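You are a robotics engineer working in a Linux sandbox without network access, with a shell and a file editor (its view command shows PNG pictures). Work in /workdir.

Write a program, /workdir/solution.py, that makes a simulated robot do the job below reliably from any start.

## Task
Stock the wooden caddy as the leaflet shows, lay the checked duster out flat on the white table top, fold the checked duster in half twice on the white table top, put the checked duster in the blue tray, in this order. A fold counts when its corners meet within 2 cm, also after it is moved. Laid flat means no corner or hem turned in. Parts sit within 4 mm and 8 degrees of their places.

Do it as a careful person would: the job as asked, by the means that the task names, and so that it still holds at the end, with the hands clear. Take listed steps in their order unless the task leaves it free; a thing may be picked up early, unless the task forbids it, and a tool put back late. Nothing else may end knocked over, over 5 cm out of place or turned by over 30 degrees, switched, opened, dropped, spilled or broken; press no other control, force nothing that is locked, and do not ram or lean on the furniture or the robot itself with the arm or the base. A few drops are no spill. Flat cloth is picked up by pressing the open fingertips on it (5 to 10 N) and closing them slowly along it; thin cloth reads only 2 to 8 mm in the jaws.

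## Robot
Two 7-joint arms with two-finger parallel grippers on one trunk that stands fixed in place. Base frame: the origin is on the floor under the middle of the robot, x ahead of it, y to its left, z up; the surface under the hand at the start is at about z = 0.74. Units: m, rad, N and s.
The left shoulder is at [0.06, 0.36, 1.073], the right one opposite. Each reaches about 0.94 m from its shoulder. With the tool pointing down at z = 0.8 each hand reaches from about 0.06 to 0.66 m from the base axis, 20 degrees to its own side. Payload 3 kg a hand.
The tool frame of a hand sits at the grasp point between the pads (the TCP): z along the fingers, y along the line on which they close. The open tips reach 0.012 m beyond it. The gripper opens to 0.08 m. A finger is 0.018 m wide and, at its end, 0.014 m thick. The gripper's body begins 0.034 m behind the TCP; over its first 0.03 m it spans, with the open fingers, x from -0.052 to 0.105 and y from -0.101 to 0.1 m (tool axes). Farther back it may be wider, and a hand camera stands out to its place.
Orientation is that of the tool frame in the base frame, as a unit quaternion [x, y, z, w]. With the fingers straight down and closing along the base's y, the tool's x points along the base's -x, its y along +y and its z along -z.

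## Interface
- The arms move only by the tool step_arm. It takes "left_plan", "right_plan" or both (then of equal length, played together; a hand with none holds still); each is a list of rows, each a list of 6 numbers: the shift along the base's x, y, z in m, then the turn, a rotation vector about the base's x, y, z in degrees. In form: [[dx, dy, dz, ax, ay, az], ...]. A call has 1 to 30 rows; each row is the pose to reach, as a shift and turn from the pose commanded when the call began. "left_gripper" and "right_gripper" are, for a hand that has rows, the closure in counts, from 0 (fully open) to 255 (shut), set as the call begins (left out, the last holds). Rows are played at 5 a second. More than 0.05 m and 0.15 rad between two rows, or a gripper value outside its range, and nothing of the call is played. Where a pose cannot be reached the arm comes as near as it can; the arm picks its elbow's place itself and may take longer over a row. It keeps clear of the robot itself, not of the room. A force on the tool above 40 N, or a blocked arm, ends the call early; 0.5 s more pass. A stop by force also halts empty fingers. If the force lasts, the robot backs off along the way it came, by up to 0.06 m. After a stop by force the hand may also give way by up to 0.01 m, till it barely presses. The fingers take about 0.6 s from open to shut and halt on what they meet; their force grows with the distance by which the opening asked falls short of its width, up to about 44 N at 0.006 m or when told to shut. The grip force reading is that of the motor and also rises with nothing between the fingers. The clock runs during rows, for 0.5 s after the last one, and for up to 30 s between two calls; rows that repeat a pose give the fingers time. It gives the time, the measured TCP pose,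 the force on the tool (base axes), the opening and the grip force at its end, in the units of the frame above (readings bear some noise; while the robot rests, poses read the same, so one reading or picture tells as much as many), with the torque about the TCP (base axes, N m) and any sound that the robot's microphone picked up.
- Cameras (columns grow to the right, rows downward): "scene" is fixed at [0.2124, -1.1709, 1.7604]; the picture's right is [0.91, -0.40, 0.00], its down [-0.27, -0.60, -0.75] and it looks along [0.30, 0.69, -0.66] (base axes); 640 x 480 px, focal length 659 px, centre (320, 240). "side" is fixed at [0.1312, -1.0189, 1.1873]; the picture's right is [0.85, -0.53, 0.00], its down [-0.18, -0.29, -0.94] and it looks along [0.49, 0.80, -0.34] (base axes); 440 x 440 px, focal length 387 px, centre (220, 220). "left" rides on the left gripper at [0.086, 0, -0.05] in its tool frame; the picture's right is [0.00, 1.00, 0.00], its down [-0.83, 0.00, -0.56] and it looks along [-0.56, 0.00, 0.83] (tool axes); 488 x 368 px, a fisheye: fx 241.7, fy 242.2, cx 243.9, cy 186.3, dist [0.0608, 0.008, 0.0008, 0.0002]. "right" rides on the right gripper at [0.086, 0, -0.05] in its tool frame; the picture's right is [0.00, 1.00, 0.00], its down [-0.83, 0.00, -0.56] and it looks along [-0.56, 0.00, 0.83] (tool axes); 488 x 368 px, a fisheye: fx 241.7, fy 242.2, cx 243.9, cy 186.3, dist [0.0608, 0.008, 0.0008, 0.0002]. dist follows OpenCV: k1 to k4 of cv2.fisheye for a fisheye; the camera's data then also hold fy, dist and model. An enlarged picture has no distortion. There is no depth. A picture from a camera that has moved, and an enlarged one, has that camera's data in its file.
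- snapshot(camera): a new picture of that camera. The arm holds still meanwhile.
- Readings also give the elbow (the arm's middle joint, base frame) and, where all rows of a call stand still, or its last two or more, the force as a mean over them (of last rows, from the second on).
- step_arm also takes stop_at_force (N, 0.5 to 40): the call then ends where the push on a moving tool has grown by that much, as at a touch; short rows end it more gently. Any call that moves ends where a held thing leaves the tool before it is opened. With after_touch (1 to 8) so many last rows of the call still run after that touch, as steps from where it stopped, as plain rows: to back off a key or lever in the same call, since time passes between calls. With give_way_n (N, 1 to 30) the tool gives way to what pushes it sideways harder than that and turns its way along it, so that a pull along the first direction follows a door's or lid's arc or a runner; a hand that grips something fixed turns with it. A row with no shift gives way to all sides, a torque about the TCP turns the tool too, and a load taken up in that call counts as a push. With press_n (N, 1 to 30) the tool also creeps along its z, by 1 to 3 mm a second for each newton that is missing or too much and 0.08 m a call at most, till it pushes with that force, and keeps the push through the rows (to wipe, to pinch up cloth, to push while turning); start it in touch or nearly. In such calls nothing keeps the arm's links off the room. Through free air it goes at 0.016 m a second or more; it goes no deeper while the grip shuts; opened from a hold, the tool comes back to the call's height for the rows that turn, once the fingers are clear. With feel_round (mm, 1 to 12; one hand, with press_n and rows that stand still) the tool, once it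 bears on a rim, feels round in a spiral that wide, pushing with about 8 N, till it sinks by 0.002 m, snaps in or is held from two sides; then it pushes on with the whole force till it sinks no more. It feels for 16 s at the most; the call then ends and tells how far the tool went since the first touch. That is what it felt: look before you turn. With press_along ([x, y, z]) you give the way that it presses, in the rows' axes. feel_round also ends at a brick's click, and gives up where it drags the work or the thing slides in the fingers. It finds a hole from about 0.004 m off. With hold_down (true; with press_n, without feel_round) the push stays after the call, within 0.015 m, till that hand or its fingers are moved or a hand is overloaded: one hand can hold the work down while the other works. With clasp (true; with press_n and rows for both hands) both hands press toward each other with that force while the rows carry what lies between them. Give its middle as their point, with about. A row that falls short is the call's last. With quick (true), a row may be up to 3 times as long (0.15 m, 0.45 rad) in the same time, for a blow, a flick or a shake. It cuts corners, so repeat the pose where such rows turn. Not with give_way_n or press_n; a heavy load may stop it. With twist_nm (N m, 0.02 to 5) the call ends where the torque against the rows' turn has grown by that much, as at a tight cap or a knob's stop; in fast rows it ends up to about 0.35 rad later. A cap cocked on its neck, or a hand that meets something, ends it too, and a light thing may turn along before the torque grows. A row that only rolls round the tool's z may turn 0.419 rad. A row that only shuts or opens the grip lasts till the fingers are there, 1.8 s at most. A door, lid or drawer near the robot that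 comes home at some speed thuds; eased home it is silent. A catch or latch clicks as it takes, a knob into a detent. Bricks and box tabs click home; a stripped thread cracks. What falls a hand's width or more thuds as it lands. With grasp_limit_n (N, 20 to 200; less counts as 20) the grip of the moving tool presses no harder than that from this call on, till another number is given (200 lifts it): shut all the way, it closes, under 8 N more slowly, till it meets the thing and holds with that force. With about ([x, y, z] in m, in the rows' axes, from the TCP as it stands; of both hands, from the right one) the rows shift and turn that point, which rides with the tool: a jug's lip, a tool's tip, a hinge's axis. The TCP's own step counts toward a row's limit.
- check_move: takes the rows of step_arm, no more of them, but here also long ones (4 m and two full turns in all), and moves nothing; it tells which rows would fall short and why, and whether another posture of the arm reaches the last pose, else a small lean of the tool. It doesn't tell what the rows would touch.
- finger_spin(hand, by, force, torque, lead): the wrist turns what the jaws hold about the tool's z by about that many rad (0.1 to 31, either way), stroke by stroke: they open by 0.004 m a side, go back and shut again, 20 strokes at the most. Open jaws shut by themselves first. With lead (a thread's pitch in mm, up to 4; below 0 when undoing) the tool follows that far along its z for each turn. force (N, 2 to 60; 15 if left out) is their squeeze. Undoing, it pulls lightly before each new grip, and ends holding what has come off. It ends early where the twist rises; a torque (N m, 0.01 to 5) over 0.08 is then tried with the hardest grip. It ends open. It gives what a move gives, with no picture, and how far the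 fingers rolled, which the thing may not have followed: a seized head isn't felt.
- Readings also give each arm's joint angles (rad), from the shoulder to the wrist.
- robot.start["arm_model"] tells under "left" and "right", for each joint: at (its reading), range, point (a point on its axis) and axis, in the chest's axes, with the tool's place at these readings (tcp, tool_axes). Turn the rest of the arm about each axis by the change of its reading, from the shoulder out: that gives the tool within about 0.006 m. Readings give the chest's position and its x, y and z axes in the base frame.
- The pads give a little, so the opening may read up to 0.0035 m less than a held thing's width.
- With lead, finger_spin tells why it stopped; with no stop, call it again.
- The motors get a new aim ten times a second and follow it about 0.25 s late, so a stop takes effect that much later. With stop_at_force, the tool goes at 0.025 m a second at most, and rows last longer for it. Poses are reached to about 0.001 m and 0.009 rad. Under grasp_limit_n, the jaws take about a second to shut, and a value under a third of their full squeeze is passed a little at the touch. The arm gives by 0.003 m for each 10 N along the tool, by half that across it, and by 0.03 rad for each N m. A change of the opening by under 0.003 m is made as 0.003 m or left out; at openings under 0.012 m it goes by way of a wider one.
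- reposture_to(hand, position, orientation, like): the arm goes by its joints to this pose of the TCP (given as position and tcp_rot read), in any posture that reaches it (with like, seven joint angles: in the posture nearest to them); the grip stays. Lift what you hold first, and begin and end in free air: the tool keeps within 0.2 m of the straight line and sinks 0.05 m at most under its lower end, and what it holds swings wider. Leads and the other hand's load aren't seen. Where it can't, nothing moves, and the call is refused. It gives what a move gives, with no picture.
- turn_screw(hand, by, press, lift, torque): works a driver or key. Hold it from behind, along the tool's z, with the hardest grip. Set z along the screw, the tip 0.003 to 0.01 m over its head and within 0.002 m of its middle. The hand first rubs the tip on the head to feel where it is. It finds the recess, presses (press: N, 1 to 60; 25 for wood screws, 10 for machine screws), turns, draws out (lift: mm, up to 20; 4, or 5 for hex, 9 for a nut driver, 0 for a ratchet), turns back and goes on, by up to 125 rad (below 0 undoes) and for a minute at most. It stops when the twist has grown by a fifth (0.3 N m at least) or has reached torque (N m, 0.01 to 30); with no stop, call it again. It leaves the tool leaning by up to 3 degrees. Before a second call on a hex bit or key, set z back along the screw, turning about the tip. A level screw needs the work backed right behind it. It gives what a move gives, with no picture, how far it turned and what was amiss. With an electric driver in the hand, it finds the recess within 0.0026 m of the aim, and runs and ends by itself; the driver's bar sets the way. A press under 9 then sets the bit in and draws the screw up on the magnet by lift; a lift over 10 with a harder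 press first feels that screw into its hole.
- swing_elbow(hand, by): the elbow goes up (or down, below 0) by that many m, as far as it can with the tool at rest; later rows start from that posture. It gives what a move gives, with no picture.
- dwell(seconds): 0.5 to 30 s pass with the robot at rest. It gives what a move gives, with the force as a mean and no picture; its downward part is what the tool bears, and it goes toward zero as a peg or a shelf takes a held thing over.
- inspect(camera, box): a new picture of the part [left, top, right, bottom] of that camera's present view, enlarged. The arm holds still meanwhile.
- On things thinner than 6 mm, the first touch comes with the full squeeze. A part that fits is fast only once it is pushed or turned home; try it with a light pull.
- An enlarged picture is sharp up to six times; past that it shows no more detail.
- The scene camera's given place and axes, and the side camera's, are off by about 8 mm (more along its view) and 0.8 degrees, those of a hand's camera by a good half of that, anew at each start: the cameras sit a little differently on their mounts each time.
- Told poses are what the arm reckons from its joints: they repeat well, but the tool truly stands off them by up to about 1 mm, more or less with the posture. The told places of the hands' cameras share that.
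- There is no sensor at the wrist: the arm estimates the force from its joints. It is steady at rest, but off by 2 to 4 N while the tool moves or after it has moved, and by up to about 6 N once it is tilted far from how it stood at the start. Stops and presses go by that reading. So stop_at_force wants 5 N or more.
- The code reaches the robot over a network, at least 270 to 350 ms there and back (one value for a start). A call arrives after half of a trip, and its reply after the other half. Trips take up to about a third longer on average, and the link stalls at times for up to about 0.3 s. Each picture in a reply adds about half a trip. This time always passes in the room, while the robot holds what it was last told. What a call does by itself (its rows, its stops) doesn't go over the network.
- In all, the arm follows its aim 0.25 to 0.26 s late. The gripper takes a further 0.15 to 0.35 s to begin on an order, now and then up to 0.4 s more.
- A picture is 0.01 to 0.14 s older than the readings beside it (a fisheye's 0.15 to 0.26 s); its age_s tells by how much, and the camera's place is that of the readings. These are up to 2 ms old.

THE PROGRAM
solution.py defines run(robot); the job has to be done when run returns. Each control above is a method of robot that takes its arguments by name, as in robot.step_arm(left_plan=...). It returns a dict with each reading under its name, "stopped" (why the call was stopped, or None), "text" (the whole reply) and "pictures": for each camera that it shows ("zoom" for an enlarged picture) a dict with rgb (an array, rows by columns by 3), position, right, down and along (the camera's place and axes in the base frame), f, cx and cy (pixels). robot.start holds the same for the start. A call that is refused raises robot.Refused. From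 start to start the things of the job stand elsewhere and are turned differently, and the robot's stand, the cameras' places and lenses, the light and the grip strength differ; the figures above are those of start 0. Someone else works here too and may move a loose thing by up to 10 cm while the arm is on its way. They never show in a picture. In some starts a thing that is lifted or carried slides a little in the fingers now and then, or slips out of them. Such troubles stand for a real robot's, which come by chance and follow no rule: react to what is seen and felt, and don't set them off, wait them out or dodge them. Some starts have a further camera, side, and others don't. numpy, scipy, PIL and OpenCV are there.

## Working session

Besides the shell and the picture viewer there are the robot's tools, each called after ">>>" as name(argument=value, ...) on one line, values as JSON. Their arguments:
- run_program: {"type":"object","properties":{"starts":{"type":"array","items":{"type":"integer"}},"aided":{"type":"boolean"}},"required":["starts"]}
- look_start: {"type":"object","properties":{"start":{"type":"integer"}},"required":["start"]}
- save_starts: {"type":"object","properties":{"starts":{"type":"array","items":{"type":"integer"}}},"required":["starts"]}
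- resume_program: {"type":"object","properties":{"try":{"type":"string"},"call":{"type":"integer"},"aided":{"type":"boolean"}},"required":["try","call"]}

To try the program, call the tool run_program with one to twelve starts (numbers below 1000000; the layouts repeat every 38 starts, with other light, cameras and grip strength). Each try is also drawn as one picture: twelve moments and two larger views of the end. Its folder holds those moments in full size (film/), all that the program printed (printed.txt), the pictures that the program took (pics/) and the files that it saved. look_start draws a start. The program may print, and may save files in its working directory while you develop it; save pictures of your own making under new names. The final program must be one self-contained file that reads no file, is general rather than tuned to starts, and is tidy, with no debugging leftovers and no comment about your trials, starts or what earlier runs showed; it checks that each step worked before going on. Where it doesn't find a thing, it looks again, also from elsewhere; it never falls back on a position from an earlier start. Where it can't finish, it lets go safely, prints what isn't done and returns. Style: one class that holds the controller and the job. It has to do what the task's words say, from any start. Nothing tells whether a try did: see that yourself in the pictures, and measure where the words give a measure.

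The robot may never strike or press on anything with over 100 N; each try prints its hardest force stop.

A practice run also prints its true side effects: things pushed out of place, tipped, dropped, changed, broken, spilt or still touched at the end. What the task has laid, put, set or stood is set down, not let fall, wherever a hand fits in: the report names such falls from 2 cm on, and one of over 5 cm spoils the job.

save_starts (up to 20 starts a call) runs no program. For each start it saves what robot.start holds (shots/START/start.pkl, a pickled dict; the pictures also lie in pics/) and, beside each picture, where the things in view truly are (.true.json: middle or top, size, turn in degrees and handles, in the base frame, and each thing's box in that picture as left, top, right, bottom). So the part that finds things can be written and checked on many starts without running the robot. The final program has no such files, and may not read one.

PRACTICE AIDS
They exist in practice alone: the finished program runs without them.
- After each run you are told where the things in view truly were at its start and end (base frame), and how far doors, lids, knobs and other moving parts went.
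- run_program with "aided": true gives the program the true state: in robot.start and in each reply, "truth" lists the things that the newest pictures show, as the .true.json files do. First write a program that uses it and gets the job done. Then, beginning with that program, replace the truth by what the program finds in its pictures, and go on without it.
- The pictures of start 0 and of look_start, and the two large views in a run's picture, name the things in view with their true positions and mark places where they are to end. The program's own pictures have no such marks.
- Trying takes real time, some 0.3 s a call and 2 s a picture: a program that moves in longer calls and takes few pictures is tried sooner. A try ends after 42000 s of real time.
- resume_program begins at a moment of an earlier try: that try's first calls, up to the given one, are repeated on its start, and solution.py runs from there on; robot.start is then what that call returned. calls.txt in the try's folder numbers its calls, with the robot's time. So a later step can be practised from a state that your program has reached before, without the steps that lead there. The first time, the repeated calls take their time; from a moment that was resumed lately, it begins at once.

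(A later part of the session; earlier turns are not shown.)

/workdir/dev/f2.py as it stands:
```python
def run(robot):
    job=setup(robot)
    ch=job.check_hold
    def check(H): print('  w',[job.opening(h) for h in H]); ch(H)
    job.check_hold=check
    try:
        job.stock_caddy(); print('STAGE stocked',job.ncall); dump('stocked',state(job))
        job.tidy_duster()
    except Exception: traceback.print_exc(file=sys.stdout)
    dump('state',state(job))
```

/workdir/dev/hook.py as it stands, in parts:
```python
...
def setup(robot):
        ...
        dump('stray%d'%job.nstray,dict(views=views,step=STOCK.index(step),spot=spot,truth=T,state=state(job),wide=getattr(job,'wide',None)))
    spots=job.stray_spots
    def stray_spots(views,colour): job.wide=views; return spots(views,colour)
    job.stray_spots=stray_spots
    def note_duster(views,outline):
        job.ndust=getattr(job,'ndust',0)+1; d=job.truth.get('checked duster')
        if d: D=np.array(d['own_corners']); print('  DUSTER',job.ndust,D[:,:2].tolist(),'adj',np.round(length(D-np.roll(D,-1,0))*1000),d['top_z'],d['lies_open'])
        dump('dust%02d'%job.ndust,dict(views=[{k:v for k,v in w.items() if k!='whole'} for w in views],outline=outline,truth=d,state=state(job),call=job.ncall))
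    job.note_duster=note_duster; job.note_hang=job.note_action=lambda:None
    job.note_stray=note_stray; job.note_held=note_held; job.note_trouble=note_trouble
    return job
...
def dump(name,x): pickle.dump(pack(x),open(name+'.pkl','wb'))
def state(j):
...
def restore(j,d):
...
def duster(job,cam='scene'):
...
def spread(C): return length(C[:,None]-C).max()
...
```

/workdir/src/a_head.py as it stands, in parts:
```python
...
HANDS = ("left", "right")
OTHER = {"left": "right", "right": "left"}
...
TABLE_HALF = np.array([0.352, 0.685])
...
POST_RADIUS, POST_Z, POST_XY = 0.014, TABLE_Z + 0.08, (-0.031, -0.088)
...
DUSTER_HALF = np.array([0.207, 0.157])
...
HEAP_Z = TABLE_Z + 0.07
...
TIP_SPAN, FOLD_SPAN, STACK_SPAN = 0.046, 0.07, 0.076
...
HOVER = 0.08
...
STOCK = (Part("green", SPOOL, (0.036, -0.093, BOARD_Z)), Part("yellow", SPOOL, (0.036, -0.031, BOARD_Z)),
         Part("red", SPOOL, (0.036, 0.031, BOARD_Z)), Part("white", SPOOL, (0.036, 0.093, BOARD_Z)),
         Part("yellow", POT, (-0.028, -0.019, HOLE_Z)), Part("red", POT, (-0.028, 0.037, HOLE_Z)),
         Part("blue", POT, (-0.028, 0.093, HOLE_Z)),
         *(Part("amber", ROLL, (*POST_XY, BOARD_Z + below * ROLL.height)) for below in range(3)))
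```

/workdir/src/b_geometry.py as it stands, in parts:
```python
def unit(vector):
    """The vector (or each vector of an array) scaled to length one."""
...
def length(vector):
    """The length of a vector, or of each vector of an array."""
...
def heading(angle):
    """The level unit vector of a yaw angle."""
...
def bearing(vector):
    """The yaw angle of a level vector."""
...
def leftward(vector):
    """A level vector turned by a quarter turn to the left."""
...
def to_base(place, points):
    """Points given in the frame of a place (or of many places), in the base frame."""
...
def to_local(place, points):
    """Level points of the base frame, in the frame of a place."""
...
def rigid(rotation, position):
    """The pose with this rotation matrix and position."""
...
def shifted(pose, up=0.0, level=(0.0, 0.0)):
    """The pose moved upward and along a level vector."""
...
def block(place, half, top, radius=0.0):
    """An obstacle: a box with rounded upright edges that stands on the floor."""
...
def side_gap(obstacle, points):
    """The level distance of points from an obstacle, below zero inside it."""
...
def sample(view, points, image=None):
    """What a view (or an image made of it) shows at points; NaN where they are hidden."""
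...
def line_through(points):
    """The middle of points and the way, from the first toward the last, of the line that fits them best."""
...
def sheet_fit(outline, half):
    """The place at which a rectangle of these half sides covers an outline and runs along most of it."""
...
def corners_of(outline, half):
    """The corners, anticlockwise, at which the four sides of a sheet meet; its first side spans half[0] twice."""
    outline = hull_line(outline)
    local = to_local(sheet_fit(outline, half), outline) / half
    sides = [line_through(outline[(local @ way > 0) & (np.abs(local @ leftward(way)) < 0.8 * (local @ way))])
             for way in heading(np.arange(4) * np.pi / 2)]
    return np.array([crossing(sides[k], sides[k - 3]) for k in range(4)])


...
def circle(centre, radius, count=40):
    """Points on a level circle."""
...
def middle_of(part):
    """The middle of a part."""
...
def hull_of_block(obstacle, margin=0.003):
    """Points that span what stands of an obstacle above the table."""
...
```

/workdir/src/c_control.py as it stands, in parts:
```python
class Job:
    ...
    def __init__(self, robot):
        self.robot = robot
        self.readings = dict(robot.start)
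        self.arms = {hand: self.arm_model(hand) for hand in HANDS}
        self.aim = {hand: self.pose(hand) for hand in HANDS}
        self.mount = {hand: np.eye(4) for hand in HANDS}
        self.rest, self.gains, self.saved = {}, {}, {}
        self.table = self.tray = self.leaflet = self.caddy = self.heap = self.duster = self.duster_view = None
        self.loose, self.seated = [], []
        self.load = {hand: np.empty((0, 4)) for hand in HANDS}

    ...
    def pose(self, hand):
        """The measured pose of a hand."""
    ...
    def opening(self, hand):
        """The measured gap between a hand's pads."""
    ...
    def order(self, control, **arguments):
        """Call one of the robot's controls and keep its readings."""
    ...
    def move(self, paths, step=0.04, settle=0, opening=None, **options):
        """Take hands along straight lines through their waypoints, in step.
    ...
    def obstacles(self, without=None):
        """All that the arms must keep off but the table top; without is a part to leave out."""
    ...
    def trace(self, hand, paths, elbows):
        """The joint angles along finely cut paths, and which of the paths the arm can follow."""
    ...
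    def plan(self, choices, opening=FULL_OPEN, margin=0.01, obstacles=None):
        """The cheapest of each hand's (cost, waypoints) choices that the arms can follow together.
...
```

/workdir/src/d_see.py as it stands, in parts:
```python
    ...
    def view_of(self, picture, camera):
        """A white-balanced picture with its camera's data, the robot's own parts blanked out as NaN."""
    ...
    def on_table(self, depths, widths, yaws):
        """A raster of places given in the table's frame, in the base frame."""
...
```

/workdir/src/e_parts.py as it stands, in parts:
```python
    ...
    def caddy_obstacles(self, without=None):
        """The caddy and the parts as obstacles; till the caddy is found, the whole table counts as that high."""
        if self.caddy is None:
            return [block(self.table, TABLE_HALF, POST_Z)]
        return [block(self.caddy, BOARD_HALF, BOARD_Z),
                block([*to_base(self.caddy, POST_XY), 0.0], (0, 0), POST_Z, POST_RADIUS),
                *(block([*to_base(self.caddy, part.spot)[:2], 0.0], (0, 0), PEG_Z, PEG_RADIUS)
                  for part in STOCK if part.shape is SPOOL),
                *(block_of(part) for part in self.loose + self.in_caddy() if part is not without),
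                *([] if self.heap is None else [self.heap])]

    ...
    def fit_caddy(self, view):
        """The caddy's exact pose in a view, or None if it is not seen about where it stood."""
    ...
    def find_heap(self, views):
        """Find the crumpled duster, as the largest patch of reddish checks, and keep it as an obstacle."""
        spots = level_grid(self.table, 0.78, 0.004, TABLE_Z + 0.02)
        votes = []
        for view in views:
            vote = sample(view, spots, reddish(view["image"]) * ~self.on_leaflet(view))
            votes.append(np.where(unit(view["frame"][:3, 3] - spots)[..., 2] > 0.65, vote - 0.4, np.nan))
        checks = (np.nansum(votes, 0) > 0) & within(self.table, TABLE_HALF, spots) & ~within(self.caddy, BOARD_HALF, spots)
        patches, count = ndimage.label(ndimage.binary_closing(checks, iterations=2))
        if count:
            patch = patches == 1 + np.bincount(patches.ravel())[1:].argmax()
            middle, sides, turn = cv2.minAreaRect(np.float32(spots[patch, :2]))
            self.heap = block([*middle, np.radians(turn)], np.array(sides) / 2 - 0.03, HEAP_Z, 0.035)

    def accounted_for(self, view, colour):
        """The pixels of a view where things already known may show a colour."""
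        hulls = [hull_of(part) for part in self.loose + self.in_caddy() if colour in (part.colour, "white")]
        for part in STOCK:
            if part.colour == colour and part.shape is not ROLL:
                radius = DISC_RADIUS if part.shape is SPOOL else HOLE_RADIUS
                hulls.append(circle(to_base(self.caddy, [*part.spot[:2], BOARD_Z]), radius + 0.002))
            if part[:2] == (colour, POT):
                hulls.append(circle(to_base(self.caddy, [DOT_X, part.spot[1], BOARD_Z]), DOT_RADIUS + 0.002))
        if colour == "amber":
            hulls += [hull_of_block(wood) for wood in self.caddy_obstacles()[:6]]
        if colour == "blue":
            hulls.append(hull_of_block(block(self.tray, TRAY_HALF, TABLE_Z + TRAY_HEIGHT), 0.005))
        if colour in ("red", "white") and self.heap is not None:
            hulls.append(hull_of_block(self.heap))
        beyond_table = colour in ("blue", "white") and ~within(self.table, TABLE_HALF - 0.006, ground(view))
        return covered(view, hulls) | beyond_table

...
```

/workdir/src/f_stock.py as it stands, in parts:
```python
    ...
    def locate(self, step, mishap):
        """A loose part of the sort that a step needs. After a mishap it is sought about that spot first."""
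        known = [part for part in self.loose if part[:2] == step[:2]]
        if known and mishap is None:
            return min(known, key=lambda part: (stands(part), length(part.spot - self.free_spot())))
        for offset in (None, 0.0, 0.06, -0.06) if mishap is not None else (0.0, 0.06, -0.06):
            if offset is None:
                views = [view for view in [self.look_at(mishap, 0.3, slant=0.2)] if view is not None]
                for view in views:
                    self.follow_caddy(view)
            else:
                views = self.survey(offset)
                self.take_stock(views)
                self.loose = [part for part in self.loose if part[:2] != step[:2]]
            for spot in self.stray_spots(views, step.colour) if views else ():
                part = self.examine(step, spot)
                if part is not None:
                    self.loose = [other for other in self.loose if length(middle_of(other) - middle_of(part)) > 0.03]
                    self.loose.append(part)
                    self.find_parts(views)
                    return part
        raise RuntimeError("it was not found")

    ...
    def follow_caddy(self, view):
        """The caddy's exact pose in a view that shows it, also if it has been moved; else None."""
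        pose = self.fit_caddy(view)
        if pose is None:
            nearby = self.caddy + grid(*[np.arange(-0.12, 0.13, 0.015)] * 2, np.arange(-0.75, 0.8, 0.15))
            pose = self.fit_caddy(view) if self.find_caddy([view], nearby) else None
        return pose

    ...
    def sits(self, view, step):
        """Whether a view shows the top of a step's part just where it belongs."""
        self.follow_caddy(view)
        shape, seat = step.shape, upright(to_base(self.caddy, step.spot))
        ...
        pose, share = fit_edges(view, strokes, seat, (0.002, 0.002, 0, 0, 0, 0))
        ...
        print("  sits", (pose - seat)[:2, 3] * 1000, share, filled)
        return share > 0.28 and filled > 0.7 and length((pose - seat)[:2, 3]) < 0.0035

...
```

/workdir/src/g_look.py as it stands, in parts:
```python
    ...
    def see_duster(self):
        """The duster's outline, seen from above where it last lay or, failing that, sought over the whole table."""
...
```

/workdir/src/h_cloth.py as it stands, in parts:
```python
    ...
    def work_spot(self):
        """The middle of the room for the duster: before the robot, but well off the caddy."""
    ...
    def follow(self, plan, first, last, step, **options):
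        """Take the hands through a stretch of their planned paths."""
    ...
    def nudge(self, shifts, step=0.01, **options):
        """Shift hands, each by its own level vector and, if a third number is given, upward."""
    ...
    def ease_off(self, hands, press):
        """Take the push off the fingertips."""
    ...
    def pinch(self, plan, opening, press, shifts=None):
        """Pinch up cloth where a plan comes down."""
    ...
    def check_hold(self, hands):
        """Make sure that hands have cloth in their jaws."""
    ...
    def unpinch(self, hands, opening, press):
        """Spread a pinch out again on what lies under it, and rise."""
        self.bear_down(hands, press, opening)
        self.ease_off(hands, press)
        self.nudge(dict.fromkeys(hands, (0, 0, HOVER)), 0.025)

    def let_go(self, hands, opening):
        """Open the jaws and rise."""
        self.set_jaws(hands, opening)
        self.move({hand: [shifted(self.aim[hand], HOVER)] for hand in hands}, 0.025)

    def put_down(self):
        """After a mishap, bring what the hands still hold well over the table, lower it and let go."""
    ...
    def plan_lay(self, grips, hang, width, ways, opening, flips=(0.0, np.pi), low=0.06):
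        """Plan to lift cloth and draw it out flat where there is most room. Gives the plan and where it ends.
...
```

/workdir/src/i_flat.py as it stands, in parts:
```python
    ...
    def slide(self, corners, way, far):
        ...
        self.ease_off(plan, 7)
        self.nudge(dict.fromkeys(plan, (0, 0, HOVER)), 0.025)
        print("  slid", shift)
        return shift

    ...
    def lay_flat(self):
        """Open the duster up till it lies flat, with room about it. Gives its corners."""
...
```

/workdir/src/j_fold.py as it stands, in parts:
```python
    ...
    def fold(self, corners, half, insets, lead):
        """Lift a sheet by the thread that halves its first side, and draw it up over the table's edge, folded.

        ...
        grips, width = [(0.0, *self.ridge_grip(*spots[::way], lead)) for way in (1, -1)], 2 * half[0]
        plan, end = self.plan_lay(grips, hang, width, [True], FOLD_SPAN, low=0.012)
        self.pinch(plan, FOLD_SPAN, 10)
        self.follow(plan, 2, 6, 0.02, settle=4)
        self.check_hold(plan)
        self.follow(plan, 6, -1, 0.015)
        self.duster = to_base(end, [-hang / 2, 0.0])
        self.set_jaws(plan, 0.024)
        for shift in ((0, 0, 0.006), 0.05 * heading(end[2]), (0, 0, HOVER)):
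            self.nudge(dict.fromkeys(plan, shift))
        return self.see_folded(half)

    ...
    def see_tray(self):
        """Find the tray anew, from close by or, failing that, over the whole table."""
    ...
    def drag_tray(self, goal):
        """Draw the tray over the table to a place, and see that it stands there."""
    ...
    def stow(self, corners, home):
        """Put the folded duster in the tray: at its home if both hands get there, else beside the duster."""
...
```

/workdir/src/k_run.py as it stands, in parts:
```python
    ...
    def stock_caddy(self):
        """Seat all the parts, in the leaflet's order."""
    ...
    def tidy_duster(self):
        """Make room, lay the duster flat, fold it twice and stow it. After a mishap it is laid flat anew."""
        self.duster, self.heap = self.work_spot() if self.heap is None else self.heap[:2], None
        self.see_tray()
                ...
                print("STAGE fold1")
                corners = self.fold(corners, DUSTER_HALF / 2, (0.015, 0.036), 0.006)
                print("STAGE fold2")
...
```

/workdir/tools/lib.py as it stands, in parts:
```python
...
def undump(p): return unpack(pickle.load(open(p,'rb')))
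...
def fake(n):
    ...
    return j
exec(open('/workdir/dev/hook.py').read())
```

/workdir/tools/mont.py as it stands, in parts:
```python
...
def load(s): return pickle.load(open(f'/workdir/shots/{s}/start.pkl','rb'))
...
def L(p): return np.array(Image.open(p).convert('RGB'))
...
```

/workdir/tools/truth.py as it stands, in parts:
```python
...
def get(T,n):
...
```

```bash
cd /workdir; ls runs/056_start9/pics | grep png | sed -n '22,32p' | tr '\n' ' '; ls runs/056_start2/pics | grep png | sed -n '17,24p' | tr '\n' ' '; python3 - <<'E'
exec(open('/workdir/tools/lib.py').read())
F=sorted(glob.glob('runs/056_start9/pics/*.png')); k=[i for i,f in enumerate(F) if 'scene' in f][2]
G=sorted(glob.glob('runs/056_start2/pics/*.png')); m=[i for i,f in enumerate(G) if 'scene' in f][1]
ims=[cv2.resize(L(f)[60:240,154:334],(400,400),interpolation=cv2.INTER_CUBIC) for f in ('runs/056_start1/pics/167_left.png',F[k-1])]+[cv2.resize(L(G[m-3])[:300,94:394],(400,400))]
montage(ims,3,'view/a.png')
print(undump('runs/056_start2/state.pkl')['heap'])
E
```

```text
050_left.png 051_scene.png 054_left.png 063_left.png 069_left.png 070_scene.png 074_left.png 078_right.png 080_right.png 084_left.png 086_left.png 038_right.png 041_right.png 043_right.png 047_left.png 050_left.png 052_left.png 053_scene.png 057_left.png [0.6924 0.118  0.4784 0.0449 0.1014 0.035  0.81  ]
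```

View /workdir/view/a.png

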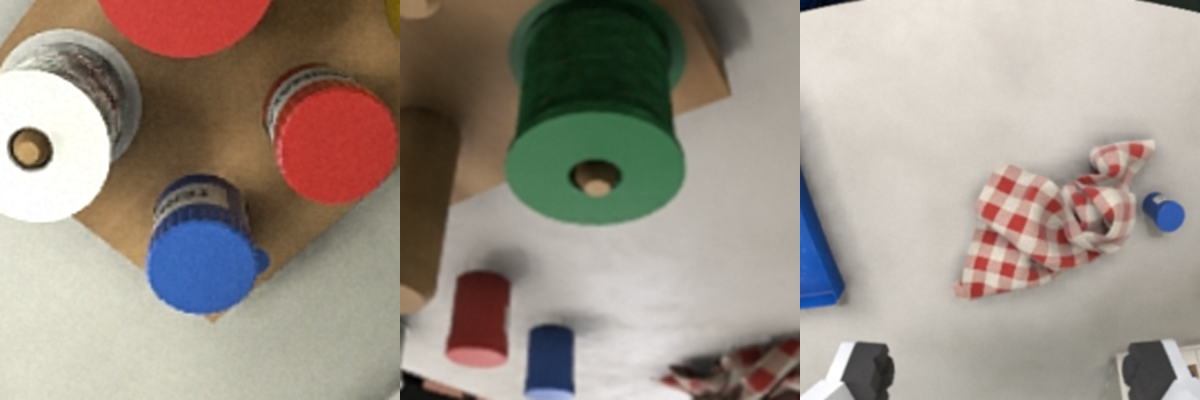

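```bash
cd /workdir; cat >> tools/lib.py <<'E'
def pic_view(j,f):
    import json
    p=json.load(open(f[:-4]+'.json')); p['rgb']=L(f); cam=f.split('_')[-1][:-4]
    if cam in HANDS:
        told=rigid(np.transpose([p[a] for a in ('right','down','along')]),p['position']); s=j.robot.start; q=s['pictures'][cam]
        t0=rigid(np.transpose([q[a] for a in ('right','down','along')]),q['position']); T=told@np.linalg.inv(t0)@rigid(Rotation.from_quat(s[cam+'_tcp_rot']).as_matrix(),s[cam+'_position'])
        j.readings[cam+'_position']=T[:3,3]; j.readings[cam+'_tcp_rot']=Rotation.from_matrix(T[:3,:3]).as_quat()
        j.readings[cam+'_joint angles']=j.trace(cam,T[None,None],np.zeros(1))[0][0,0]; j.readings[OTHER[cam]+'_joint angles']=j.rest[OTHER[cam]]
    return j.view_of(p,cam)
def run_job(r,name='state'):
    j=fake(int(r.split('start')[-1])%38); d=pickle.load(open(r+'/%s.pkl'%name,'rb')); restore(j,d.get('state',d)); return j
E
python3 - <<'E'
exec(open('/workdir/tools/lib.py').read())
for r,f,k in (('runs/056_start1','167_left',6),('runs/056_start1','218_left',6),('runs/056_start9','069_left',0)):
    j=run_job(r,'stocked'); v=pic_view(j,r+'/pics/'+f+'.png'); j.seated=list(STOCK[:k]); c=j.caddy.copy()
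    j.sits(v,STOCK[k]); print(c,j.caddy,j.share)
    step=STOCK[k]; face=circle(to_base(j.caddy,step.spot)+[0,0,step.shape.height],0.014)
    print(cv2.cvtColor(sample(v,face,v['whole'])[None],cv2.COLOR_RGB2HSV).mean((0,1)), j.gains['left'])
E
```

```text
  sits [-2.5342  6.4104] 0.525 1.0
[0.7479 0.2342 2.9114] [0.7493 0.2308 2.9105] 0.16169154228855723
[183.6767   0.4595 163.753 ] [0.8763 0.8673 0.9341]
  sits [-0.3984  5.6765] 0.525 1.0
[0.7479 0.2342 2.9114] [0.7487 0.2284 2.8968] 0.19950738916256158
[189.3521   0.4301 165.0787] [0.8763 0.8673 0.9341]
  sits [0.4857 0.5312] 0.575 0.47844738
[ 0.754   0.4216 -0.1658] [ 0.7531  0.4195 -0.1715] 0.6135458167330677
[142.8195   0.4194 117.8438] [0.9551 0.9827 1.0366]
```

```bash
cd /workdir; python3 - <<'E'
def sub(p,*pairs):
    s=open(p).read()
    for a,b in zip(pairs[::2],pairs[1::2]):
        assert s.count(a)==1,(p,a,s.count(a)); s=s.replace(a,b)
    open(p,'w').write(s)
open('tools/sub.py','w').write('''def sub(p,*pairs):
    p='/workdir/src/'+p if '/' not in p else p; s=open(p).read()
    for a,b in zip(pairs[::2],pairs[1::2]):
        assert s.count(a)==1,(p,a,s.count(a)); s=s.replace(a,b)
    open(p,'w').write(s)
''')
sub('src/f_stock.py','''        self.follow_caddy(view)
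        shape, seat''','''        self.fit_caddy(view)
        shape, seat''',"filled > 0.7 and","filled > 0.25 and")
sub('src/c_control.py',"self.caddy = self.heap = self.duster","self.caddy = self.duster","self.loose, self.seated = [], []","self.loose, self.seated, self.heap = [], [], []")
sub('src/e_parts.py','''            return [block(self.table, TABLE_HALF, POST_Z)]
''','''            return [block(self.table, TABLE_HALF, POST_Z)]
        heap = np.array(self.heap)
        for cloth in heap if without is not None else ():
            cloth[5] -= max(without.shape.radius + 0.012 - side_gap(cloth, middle_of(without)), 0)
''','''if part is not without),
                *([] if self.heap is None else [self.heap])]''','''if part is not without), *heap]''',
'''        """The caddy and the parts as obstacles; till the caddy is found, the whole table counts as that high."""''',
'''        """The caddy, the parts and the crumpled duster, which yields about the part left out, as obstacles.

        Till the caddy is found, the whole table counts as that high.
        """''',
'''            patch = patches == 1 + np.bincount(patches.ravel())[1:].argmax()
            middle, sides, turn = cv2.minAreaRect(np.float32(spots[patch, :2]))
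            self.heap = block([*middle, np.radians(turn)], np.array(sides) / 2 - 0.03, HEAP_Z, 0.035)
''','''            patch = np.float32(spots[patches == 1 + np.bincount(patches.ravel())[1:].argmax(), :2])
            self.duster, way = line_through(patch)
            self.heap = [block([*middle, np.radians(turn)], np.array(sides) / 2 - 0.01, HEAP_Z, 0.016)
                         for middle, sides, turn in map(cv2.minAreaRect, np.array_split(patch[np.argsort(patch @ way)], 4))]
''','''        if colour in ("red", "white") and self.heap is not None:
            hulls.append(hull_of_block(self.heap))''','''        if colour in ("red", "white"):
            hulls += map(hull_of_block, self.heap)''')
sub('src/k_run.py',"self.duster, self.heap = self.work_spot() if self.heap is None else self.heap[:2], None","self.duster, self.heap = self.duster if self.heap else self.work_spot(), []",
"(0.015, 0.036), 0.006)","(0.015, 0.036), 0.0)")
sub('src/b_geometry.py','''    local = to_local(sheet_fit(outline, half), outline) / half
''','''    local = to_local(sheet_fit(outline, half), outline)
    local = (local - local.min(0)) / np.ptp(local, axis=0) - 0.5
''')
sub('src/h_cloth.py','''        self.ease_off(hands, press)
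        self.nudge(dict.fromkeys(hands, (0, 0, HOVER)), 0.025)
''','''        self.ease_off(hands, press)
        self.withdraw(hands)

    def withdraw(self, hands):
        """Raise hands off the cloth, and a little apart if they are two."""
        middle = np.mean([self.aim[hand][:2, 3] for hand in hands], 0)
        self.move({hand: [shifted(self.aim[hand], 0.7 * HOVER),
                          shifted(self.aim[hand], HOVER, 0.025 * unit(self.aim[hand][:2, 3] - middle))] for hand in hands}, 0.025)
''')
sub('src/i_flat.py','''        self.nudge(dict.fromkeys(plan, (0, 0, HOVER)), 0.025)
''','''        self.withdraw(plan)
''')
sub('src/j_fold.py','''        plan, end = self.plan_lay(grips, hang, width, [True], FOLD_SPAN, low=0.012)
        self.pinch(plan, FOLD_SPAN, 10)
        self.follow(plan, 2, 6, 0.02, settle=4)
        self.check_hold(plan)
        self.follow(plan, 6, -1, 0.015)
''','''        plan, end = self.plan_lay(grips, hang, width, [True], self.span, low=0.012)
        self.note_fold("start", plan)
        for press in (self.press, self.press + 3, self.press - 3, self.press):
            self.pinch(plan, self.span, press)
            self.note_fold("pinch", plan)
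            if max(map(self.opening, HANDS)) < 0.0085:
                break
            self.unpinch(plan, self.span, press)
        else:
            raise RuntimeError("the jaws would not shut on it")
        self.follow(plan, 2, 6, 0.02, settle=4)
        self.note_fold("hang", plan)
        self.check_hold(plan)
        self.follow(plan, 6, -1, 0.015)
        self.note_fold("lay", plan)
''','''        for shift in ((0, 0, 0.006), 0.05 * heading(end[2]), (0, 0, HOVER)):
            self.nudge(dict.fromkeys(plan, shift))
''','''        for shift in ((0, 0, 0.006), 0.05 * heading(end[2])):
            self.nudge(dict.fromkeys(plan, shift))
        self.withdraw(plan)
        self.note_fold("end", plan)
''')
sub('dev/hook.py',"    job.note_duster=note_duster;",'''    def note_fold(tag,plan):
        if not job.truth: return
        if tag!='start': job.order('inspect',camera='right',box=[174,178,314,318])
        D=np.array(job.truth['checked duster']['own_corners']); l,r=[plan[h]['path'][1][:3,3] if tag=='start' else job.pose(h)[:3,3] for h in HANDS]
        X=np.c_[to_local([*(l+r)[:2]/2,bearing(-leftward((l-r)[:2]))],D),D[:,2]-l[2]]*1000
        if tag=='start':
            job.pairs=sorted([(i,j%4) for i in range(4) for j in(i-1,i+1) if X[i,0]>0>X[j%4,0]],key=lambda p:X[p[0],1]); job.line='  FOLD s%d p%d'%(job.span*1000,job.press)
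        job.line+=' | %s '%tag[0]+' '.join('%d,%d'%(length(X[j,::2])-length(X[i,::2]),X[j,1]-X[i,1]) for i,j in job.pairs)+(' w%d,%d'%tuple(round(1000*job.opening(h)) for h in HANDS) if tag=='pinch' else '')
        if tag=='end': print(job.line,'max %d'%(1000*spread(D)))
    job.note_fold=note_fold; job.span,job.press=0.07,10
    job.note_duster=note_duster;''')
open('dev/f2.py','w').write('''def run(robot):
    job=setup(robot)
    try:
        job.stock_caddy(); print('STAGE stocked',job.ncall); dump('stocked',state(job))
        job.heap=[]; job.see_tray(); job.home=job.tray; job.drag_tray(job.on_table([-0.15], [-0.54], [0.0])[0])
        for k in range(2):
            try:
                C=job.lay_flat(); print('STAGE flat',job.ndust)
                job.span,job.press=(0.07,0.05)[k],10
                C=job.fold(C, DUSTER_HALF[::-1] / [1, 2], (0.02, 0.02), 0.0)
                job.span,job.press=(0.07,0.08)[k],16
                C=job.fold(C, DUSTER_HALF / 2, (0.015, 0.036), 0.0)
                if k:
                    job.stow(C,job.home); print('STAGE stowed',spread(duster(job))); job.drag_tray(job.home); job.see_duster(); print('STAGE home',spread(duster(job)))
            except RuntimeError as e: print('Trouble',e); job.put_down()
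    except Exception: traceback.print_exc(file=sys.stdout)
    dump('state',state(job))
''')
E
tools/build.sh dev/hook.py dev/f2.py
```

```text
(no output)
```

>>> run_program(starts=[1,2,4,5,7,8,13,14], aided=true)

```text
start 1: the program ran to its end; ended at 3097 s after 1402 calls; force stops 2, the hardest at 56 N; side effects: none; picture: runs/060_start1/film.png
truly, at the start (base frame, m): wooden caddy middle [0.748, 0.236, 0.78], turned 76.0 degrees; white sleeving spool middle [0.554, 0.506, 0.762], turned 127.0 degrees; red sleeving spool middle [0.744, 0.442, 0.762], turned -60.0 degrees; yellow sleeving spool middle [0.618, 0.288, 0.762], turned -131.0 degrees; green sleeving spool middle [0.652, 0.484, 0.762], turned 44.0 degrees; blue terminal pot middle [0.59, 0.214, 0.764], turned 10.0 degrees; red terminal pot middle [0.598, 0.036, 0.764], turned -86.0 degrees; yellow terminal pot middle [0.877, 0.49, 0.764], turned 155.0 degrees; amber tape roll middle [0.519, 0.108, 0.749], turned -40.0 degrees; amber tape roll middle [0.583, 0.406, 0.749], turned 106.0 degrees; amber tape roll middle [0.875, 0.399, 0.749], turned 94.0 degrees; checked duster middle [0.687, -0.141, 0.766], its own corners [[0.574, -0.076, 0.741], [0.688, -0.132, 0.741], [0.79, -0.191, 0.741], [0.66, -0.113, 0.805]], 17% lying open; white table top top [0.73, -0.124, 0.74], turned -100.0 degrees; tray top [0.639, -0.534, 0.744], turned -87.0 degrees
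truly, at the end (base frame, m): wooden caddy middle [0.748, 0.238, 0.78], turned 77.0 degrees; white sleeving spool middle [0.692, 0.155, 0.78], turned 88.0 degrees; red sleeving spool middle [0.706, 0.216, 0.78], turned -68.0 degrees; yellow sleeving spool middle [0.719, 0.276, 0.78], turned -109.0 degrees; green sleeving spool middle [0.735, 0.338, 0.78], turned 5.0 degrees; blue terminal pot middle [0.755, 0.141, 0.77], turned 10.0 degrees; red terminal pot middle [0.768, 0.195, 0.77], turned 162.0 degrees; yellow terminal pot middle [0.78, 0.251, 0.77], turned -174.0 degrees; amber tape roll middle [0.799, 0.315, 0.767], turned 41.0 degrees; amber tape roll middle [0.799, 0.316, 0.786], turned 110.0 degrees; amber tape roll middle [0.799, 0.316, 0.805], turned 91.0 degrees; checked duster middle [0.584, -0.081, 0.742], its own corners [[0.766, 0.089, 0.741], [0.459, 0.138, 0.75], [0.403, -0.262, 0.741], [0.687, -0.28, 0.741]], 97% lying open; white table top top [0.73, -0.124, 0.74], turned -100.0 degrees; tray top [0.488, -0.631, 0.744], turned -100.0 degrees; blue tray middle [0.488, -0.631, 0.757], turned -100.0 degrees; caddy leaflet middle [1.018, 0.216, 0.873], turned -100.0 degrees

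start 2: the program ran to its end; ended at 2984 s after 1237 calls; force stops 4, the hardest at 157 N; side effects: none; picture: runs/060_start2/film.png
truly, at the start (base frame, m): wooden caddy middle [0.654, 0.505, 0.78], turned -78.0 degrees; white sleeving spool middle [0.438, 0.516, 0.762], turned -82.0 degrees; red sleeving spool middle [0.506, 0.689, 0.762], turned -5.0 degrees; yellow sleeving spool middle [0.484, 0.337, 0.762], turned 147.0 degrees; green sleeving spool middle [0.64, 0.674, 0.762], turned -92.0 degrees; blue terminal pot middle [0.64, 0.25, 0.764], turned -131.0 degrees; red terminal pot middle [0.447, 0.443, 0.764], turned -82.0 degrees; yellow terminal pot middle [0.745, 0.616, 0.764], turned -55.0 degrees; amber tape roll middle [0.373, 0.582, 0.749], turned -9.0 degrees; amber tape roll middle [0.5, 0.611, 0.749], turned 97.0 degrees; amber tape roll middle [0.526, 0.471, 0.749], turned 26.0 degrees; checked duster middle [0.682, 0.139, 0.765], its own corners [[0.568, 0.217, 0.741], [0.648, 0.15, 0.741], [0.817, 0.047, 0.743], [0.631, 0.051, 0.741]], 21% lying open; white table top top [0.785, 0.116, 0.74], turned -78.0 degrees; tray top [0.754, -0.284, 0.744], turned -69.0 degrees
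truly, at the end (base frame, m): wooden caddy middle [0.657, 0.504, 0.78], turned -83.0 degrees; white sleeving spool middle [0.681, 0.599, 0.78], turned -87.0 degrees; red sleeving spool middle [0.688, 0.538, 0.78], turned -140.0 degrees; yellow sleeving spool middle [0.695, 0.478, 0.78], turned 172.0 degrees; green sleeving spool middle [0.703, 0.417, 0.78], turned -117.0 degrees; blue terminal pot middle [0.618, 0.592, 0.77], turned 110.0 degrees; red terminal pot middle [0.625, 0.537, 0.77], turned -83.0 degrees; yellow terminal pot middle [0.631, 0.481, 0.77], turned 15.0 degrees; amber tape roll middle [0.636, 0.414, 0.805], turned -39.0 degrees; amber tape roll middle [0.636, 0.414, 0.786], turned 77.0 degrees; amber tape roll middle [0.636, 0.414, 0.767], turned 16.0 degrees; checked duster middle [0.659, -0.044, 0.743], its own corners [[0.532, -0.194, 0.743], [0.814, -0.184, 0.741], [0.771, 0.178, 0.746], [0.478, 0.119, 0.741]], 86% lying open; white table top top [0.785, 0.116, 0.74], turned -78.0 degrees; tray top [0.744, -0.444, 0.744], turned -78.0 degrees; blue tray middle [0.744, -0.444, 0.757], turned -78.0 degrees

start 4: the program ran to its end; ended at 961 s after 605 calls; force stops 1, the hardest at 40 N; side effects: none; picture: runs/060_start4/film.png
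truly, at the start (base frame, m): wooden caddy middle [0.71, 0.28, 0.78], turned -77.0 degrees; white sleeving spool middle [0.646, 0.46, 0.762], turned -78.0 degrees; red sleeving spool middle [0.581, 0.238, 0.762], turned 105.0 degrees; yellow sleeving spool middle [0.466, 0.167, 0.762], turned -119.0 degrees; green sleeving spool middle [0.636, 0.05, 0.762], turned 36.0 degrees; blue terminal pot middle [0.454, 0.331, 0.764], turned -94.0 degrees; red terminal pot middle [0.431, 0.261, 0.764], turned -105.0 degrees; yellow terminal pot middle [0.672, 0.54, 0.764], turned 45.0 degrees; amber tape roll middle [0.461, 0.46, 0.749], turned 32.0 degrees; amber tape roll middle [0.54, 0.341, 0.749], turned -106.0 degrees; amber tape roll middle [0.499, 0.553, 0.749], turned 45.0 degrees; checked duster middle [0.678, -0.125, 0.765], its own corners [[0.548, -0.074, 0.741], [0.634, -0.126, 0.741], [0.799, -0.21, 0.741], [0.631, -0.151, 0.779]], 19% lying open; white table top top [0.77, -0.078, 0.74], turned -88.0 degrees; tray top [0.744, -0.513, 0.744], turned -90.0 degrees
truly, at the end (base frame, m): wooden caddy middle [0.717, 0.281, 0.78], turned -73.0 degrees; white sleeving spool middle [0.724, 0.382, 0.78], turned -84.0 degrees; red sleeving spool middle [0.742, 0.321, 0.78], turned 119.0 degrees; yellow sleeving spool middle [0.76, 0.261, 0.78], turned -154.0 degrees; green sleeving spool middle [0.777, 0.203, 0.78], turned 60.0 degrees; blue terminal pot middle [0.663, 0.362, 0.77], turned -89.0 degrees; red terminal pot middle [0.679, 0.309, 0.77], turned -41.0 degrees; yellow terminal pot middle [0.695, 0.255, 0.77], turned -51.0 degrees; amber tape roll middle [0.713, 0.189, 0.786], turned 11.0 degrees; amber tape roll middle [0.713, 0.189, 0.767], turned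 -110.0 degrees; amber tape roll middle [0.583, 0.074, 0.749], turned -27.0 degrees; checked duster middle [0.678, -0.125, 0.765], its own corners [[0.548, -0.074, 0.741], [0.634, -0.126, 0.741], [0.799, -0.21, 0.741], [0.631, -0.151, 0.779]], 19% lying open; white table top top [0.77, -0.078, 0.74], turned -88.0 degrees; tray top [0.744, -0.513, 0.744], turned -90.0 degrees; caddy leaflet middle [0.956, 0.261, 0.873], turned -96.0 degrees

start 5: the program ran to its end; ended at 328 s after 180 calls; force stops 0; side effects: none; picture: runs/060_start5/film.png
truly, at the start (base frame, m): wooden caddy middle [0.595, 0.379, 0.78], turned -82.0 degrees; white sleeving spool middle [0.334, 0.58, 0.762], turned -145.0 degrees; red sleeving spool middle [0.449, 0.473, 0.762], turned 17.0 degrees; yellow sleeving spool middle [0.45, 0.156, 0.762], turned 157.0 degrees; green sleeving spool middle [0.614, 0.159, 0.762], turned -115.0 degrees; blue terminal pot middle [0.708, 0.396, 0.764], turned 133.0 degrees; red terminal pot middle [0.387, 0.356, 0.764], turned -95.0 degrees; yellow terminal pot middle [0.577, 0.635, 0.764], turned -25.0 degrees; amber tape roll middle [0.343, 0.494, 0.749], turned 33.0 degrees; amber tape roll middle [0.439, 0.281, 0.749], turned -18.0 degrees; amber tape roll middle [0.466, 0.561, 0.749], turned -126.0 degrees; checked duster middle [0.554, -0.072, 0.763], its own corners [[0.478, 0.021, 0.748], [0.55, -0.04, 0.741], [0.649, -0.096, 0.741], [0.51, -0.114, 0.748]], 18% lying open; white table top top [0.704, -0.002, 0.74], turned -83.0 degrees; tray top [0.678, -0.403, 0.744], turned -59.0 degrees
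truly, at the end (base frame, m): wooden caddy middle [0.599, 0.377, 0.78], turned -85.0 degrees; white sleeving spool middle [0.627, 0.472, 0.78], turned -177.0 degrees; red sleeving spool middle [0.631, 0.411, 0.78], turned 5.0 degrees; yellow sleeving spool middle [0.637, 0.351, 0.78], turned 125.0 degrees; green sleeving spool middle [0.642, 0.289, 0.78], turned -117.0 degrees; blue terminal pot middle [0.562, 0.467, 0.77], turned 124.0 degrees; red terminal pot middle [0.568, 0.411, 0.77], turned -95.0 degrees; yellow terminal pot middle [0.572, 0.356, 0.77], turned -135.0 degrees; amber tape roll middle [0.343, 0.494, 0.749], turned 33.0 degrees; amber tape roll middle [0.575, 0.287, 0.767], turned -18.0 degrees; amber tape roll middle [0.576, 0.287, 0.786], turned -136.0 degrees; checked duster middle [0.554, -0.072, 0.763], its own corners [[0.478, 0.021, 0.748], [0.55, -0.04, 0.741], [0.649, -0.096, 0.741], [0.51, -0.114, 0.748]], 18% lying open; white table top top [0.704, -0.002, 0.74], turned -83.0 degrees; tray top [0.678, -0.403, 0.744], turned -59.0 degrees

start 7: the program ran to its end; ended at 2262 s after 919 calls; force stops 9, the hardest at 70 N; side effects: none; picture: runs/060_start7/film.png
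truly, at the start (base frame, m): wooden caddy middle [0.658, 0.233, 0.78], turned -88.0 degrees; white sleeving spool middle [0.446, 0.36, 0.762], turned -26.0 degrees; red sleeving spool middle [0.519, 0.507, 0.762], turned -55.0 degrees; yellow sleeving spool middle [0.618, 0.416, 0.762], turned -67.0 degrees; green sleeving spool middle [0.533, 0.19, 0.762], turned -51.0 degrees; blue terminal pot middle [0.461, -0.034, 0.764], turned -15.0 degrees; red terminal pot middle [0.422, 0.135, 0.764], turned 44.0 degrees; yellow terminal pot middle [0.766, 0.27, 0.764], turned 89.0 degrees; amber tape roll middle [0.43, 0.451, 0.749], turned -128.0 degrees; amber tape roll middle [0.43, 0.243, 0.749], turned -121.0 degrees; amber tape roll middle [0.622, 0.499, 0.749], turned 105.0 degrees; checked duster middle [0.657, -0.17, 0.767], its own corners [[0.571, -0.063, 0.747], [0.622, -0.144, 0.741], [0.764, -0.259, 0.741], [0.597, -0.243, 0.741]], 19% lying open; white table top top [0.709, -0.137, 0.74], turned -92.0 degrees; tray top [0.552, -0.502, 0.744], turned -106.0 degrees
truly, at the end (base frame, m): wooden caddy middle [0.658, 0.233, 0.78], turned -88.0 degrees; white sleeving spool middle [0.69, 0.327, 0.78], turned -25.0 degrees; red sleeving spool middle [0.692, 0.265, 0.78], turned 166.0 degrees; yellow sleeving spool middle [0.696, 0.204, 0.78], turned -147.0 degrees; green sleeving spool middle [0.698, 0.143, 0.78], turned -62.0 degrees; blue terminal pot middle [0.627, 0.324, 0.77], turned 26.0 degrees; red terminal pot middle [0.629, 0.269, 0.77], turned 55.0 degrees; yellow terminal pot middle [0.631, 0.213, 0.77], turned 69.0 degrees; amber tape roll middle [0.629, 0.144, 0.786], turned -148.0 degrees; amber tape roll middle [0.63, 0.145, 0.767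], turned -121.0 degrees; amber tape roll middle [0.629, 0.144, 0.805], turned 65.0 degrees; checked duster middle [0.565, -0.12, 0.742], its own corners [[0.424, 0.093, 0.747], [0.73, 0.066, 0.741], [0.694, -0.334, 0.753], [0.402, -0.31, 0.747]], 96% lying open; white table top top [0.709, -0.137, 0.74], turned -92.0 degrees; tray top [0.544, -0.673, 0.744], turned -92.0 degrees; blue tray middle [0.544, -0.673, 0.757], turned -92.0 degrees

start 8: the program ran to its end; ended at 2904 s after 1237 calls; force stops 2, the hardest at 132 N; side effects: none; picture: runs/060_start8/film.png
truly, at the start (base frame, m): wooden caddy middle [0.833, 0.377, 0.78], turned -88.0 degrees; white sleeving spool middle [0.665, 0.324, 0.762], turned 6.0 degrees; red sleeving spool middle [0.596, 0.502, 0.762], turned 113.0 degrees; yellow sleeving spool middle [0.744, 0.133, 0.762], turned -32.0 degrees; green sleeving spool middle [0.582, 0.264, 0.762], turned -50.0 degrees; blue terminal pot middle [0.689, 0.522, 0.764], turned 171.0 degrees; red terminal pot middle [0.553, 0.357, 0.764], turned -72.0 degrees; yellow terminal pot middle [0.795, 0.557, 0.764], turned -36.0 degrees; amber tape roll middle [0.605, 0.587, 0.749], turned -20.0 degrees; amber tape roll middle [0.71, 0.441, 0.749], turned -99.0 degrees; amber tape roll middle [0.703, 0.595, 0.749], turned 70.0 degrees; checked duster middle [0.68, -0.085, 0.766], its own corners [[0.563, -0.041, 0.744], [0.648, -0.094, 0.741], [0.797, -0.149, 0.741], [0.618, -0.128, 0.755]], 18% lying open; white table top top [0.829, -0.048, 0.74], turned -93.0 degrees; tray top [0.767, -0.503, 0.744], turned -75.0 degrees
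truly, at the end (base frame, m): wooden caddy middle [0.834, 0.376, 0.78], turned -88.0 degrees; white sleeving spool middle [0.866, 0.471, 0.78], turned 36.0 degrees; red sleeving spool middle [0.869, 0.409, 0.78], turned 112.0 degrees; yellow sleeving spool middle [0.872, 0.348, 0.78], turned -174.0 degrees; green sleeving spool middle [0.873, 0.284, 0.78], turned -11.0 degrees; blue terminal pot middle [0.802, 0.467, 0.77], turned 161.0 degrees; red terminal pot middle [0.805, 0.412, 0.77], turned -152.0 degrees; yellow terminal pot middle [0.807, 0.357, 0.77], turned -86.0 degrees; amber tape roll middle [0.806, 0.289, 0.786], turned -52.0 degrees; amber tape roll middle [0.807, 0.287, 0.767], turned -109.0 degrees; amber tape roll middle [0.803, 0.287, 0.805], turned 30.0 degrees; checked duster middle [0.681, -0.034, 0.743], its own corners [[0.548, 0.165, 0.747], [0.817, 0.156, 0.748], [0.813, -0.239, 0.752], [0.542, -0.202, 0.757]], 88% lying open; white table top top [0.829, -0.048, 0.74], turned -93.0 degrees; tray top [0.658, -0.581, 0.744], turned -93.0 degrees; caddy leaflet middle [1.075, 0.358, 0.873], turned -95.0 degrees; blue tray middle [0.658, -0.581, 0.757], turned -93.0 degrees

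start 13: the program ran to its end; ended at 2027 s after 904 calls; force stops 0; side effects: none; picture: runs/060_start13/film.png
truly, at the start (base frame, m): wooden caddy middle [0.644, 0.473, 0.78], turned -74.0 degrees; white sleeving spool middle [0.292, 0.634, 0.762], turned -161.0 degrees; red sleeving spool middle [0.39, 0.636, 0.762], turned 111.0 degrees; yellow sleeving spool middle [0.422, 0.396, 0.762], turned 154.0 degrees; green sleeving spool middle [0.52, 0.305, 0.762], turned 84.0 degrees; blue terminal pot middle [0.595, 0.221, 0.764], turned 136.0 degrees; red terminal pot middle [0.451, 0.275, 0.764], turned -29.0 degrees; yellow terminal pot middle [0.608, 0.688, 0.764], turned -33.0 degrees; amber tape roll middle [0.329, 0.561, 0.749], turned -108.0 degrees; amber tape roll middle [0.473, 0.497, 0.749], turned -100.0 degrees; amber tape roll middle [0.484, 0.652, 0.749], turned -109.0 degrees; checked duster middle [0.613, 0.029, 0.768], its own corners [[0.49, 0.073, 0.747], [0.59, 0.033, 0.741], [0.707, 0.033, 0.741], [0.603, 0.005, 0.802]], 15% lying open; white table top top [0.726, 0.092, 0.74], turned -77.0 degrees; tray top [0.788, -0.288, 0.744], turned -76.0 degrees
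truly, at the end (base frame, m): wooden caddy middle [0.646, 0.478, 0.78], turned -75.0 degrees; white sleeving spool middle [0.655, 0.576, 0.78], turned 159.0 degrees; red sleeving spool middle [0.672, 0.516, 0.78], turned 1.0 degrees; yellow sleeving spool middle [0.688, 0.456, 0.78], turned 43.0 degrees; green sleeving spool middle [0.704, 0.396, 0.78], turned 83.0 degrees; blue terminal pot middle [0.594, 0.559, 0.77], turned 76.0 degrees; red terminal pot middle [0.609, 0.505, 0.77], turned 91.0 degrees; yellow terminal pot middle [0.623, 0.451, 0.77], turned -133.0 degrees; amber tape roll middle [0.639, 0.385, 0.786], turned -138.0 degrees; amber tape roll middle [0.64, 0.384, 0.767], turned -121.0 degrees; amber tape roll middle [0.638, 0.386, 0.805], turned -150.0 degrees; checked duster middle [0.767, -0.293, 0.751], its own corners [[0.727, -0.409, 0.761], [0.728, -0.404, 0.746], [0.713, -0.407, 0.745], [0.73, -0.404, 0.758]], 25% lying open; white table top top [0.726, 0.092, 0.74], turned -77.0 degrees; tray top [0.787, -0.286, 0.744], turned -75.0 degrees; blue tray middle [0.787, -0.286, 0.757], turned -75.0 degrees

start 14: the program ran to its end; ended at 816 s after 389 calls; force stops 0; side effects: none; picture: runs/060_start14/film.png
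truly, at the start (base frame, m): wooden caddy middle [0.781, 0.224, 0.78], turned -101.0 degrees; white sleeving spool middle [0.574, 0.294, 0.762], turned -117.0 degrees; red sleeving spool middle [0.468, 0.152, 0.762], turned 75.0 degrees; yellow sleeving spool middle [0.578, 0.055, 0.762], turned 77.0 degrees; green sleeving spool middle [0.53, 0.412, 0.762], turned -64.0 degrees; blue terminal pot middle [0.558, 0.143, 0.764], turned -159.0 degrees; red terminal pot middle [0.531, -0.019, 0.764], turned -60.0 degrees; yellow terminal pot middle [0.878, 0.414, 0.764], turned -123.0 degrees; amber tape roll middle [0.605, 0.484, 0.749], turned 124.0 degrees; amber tape roll middle [0.661, 0.338, 0.749], turned -13.0 degrees; amber tape roll middle [0.769, 0.417, 0.749], turned 35.0 degrees; checked duster middle [0.631, -0.223, 0.764], its own corners [[0.521, -0.155, 0.747], [0.616, -0.206, 0.741], [0.76, -0.275, 0.744], [0.588, -0.316, 0.741]], 20% lying open; white table top top [0.693, -0.188, 0.74], turned -103.0 degrees; tray top [0.563, -0.63, 0.744], turned -94.0 degrees
truly, at the end (base frame, m): wooden caddy middle [0.78, 0.222, 0.78], turned -102.0 degrees; white sleeving spool middle [0.835, 0.305, 0.78], turned -119.0 degrees; red sleeving spool middle [0.821, 0.245, 0.78], turned 84.0 degrees; yellow sleeving spool middle [0.809, 0.185, 0.78], turned 166.0 degrees; green sleeving spool middle [0.796, 0.125, 0.78], turned -106.0 degrees; blue terminal pot middle [0.771, 0.318, 0.77], turned 162.0 degrees; red terminal pot middle [0.761, 0.264, 0.77], turned -133.0 degrees; yellow terminal pot middle [0.749, 0.209, 0.77], turned 156.0 degrees; amber tape roll middle [0.731, 0.142, 0.805], turned 84.0 degrees; amber tape roll middle [0.731, 0.144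, 0.767], turned -33.0 degrees; amber tape roll middle [0.73, 0.144, 0.786], turned -16.0 degrees; checked duster middle [0.513, -0.099, 0.742], its own corners [[0.447, 0.076, 0.743], [0.388, -0.23, 0.741], [0.387, -0.237, 0.744], [0.448, 0.066, 0.748]], 51% lying open; white table top top [0.693, -0.188, 0.74], turned -103.0 degrees; tray top [0.426, -0.678, 0.744], turned -103.0 degrees
```

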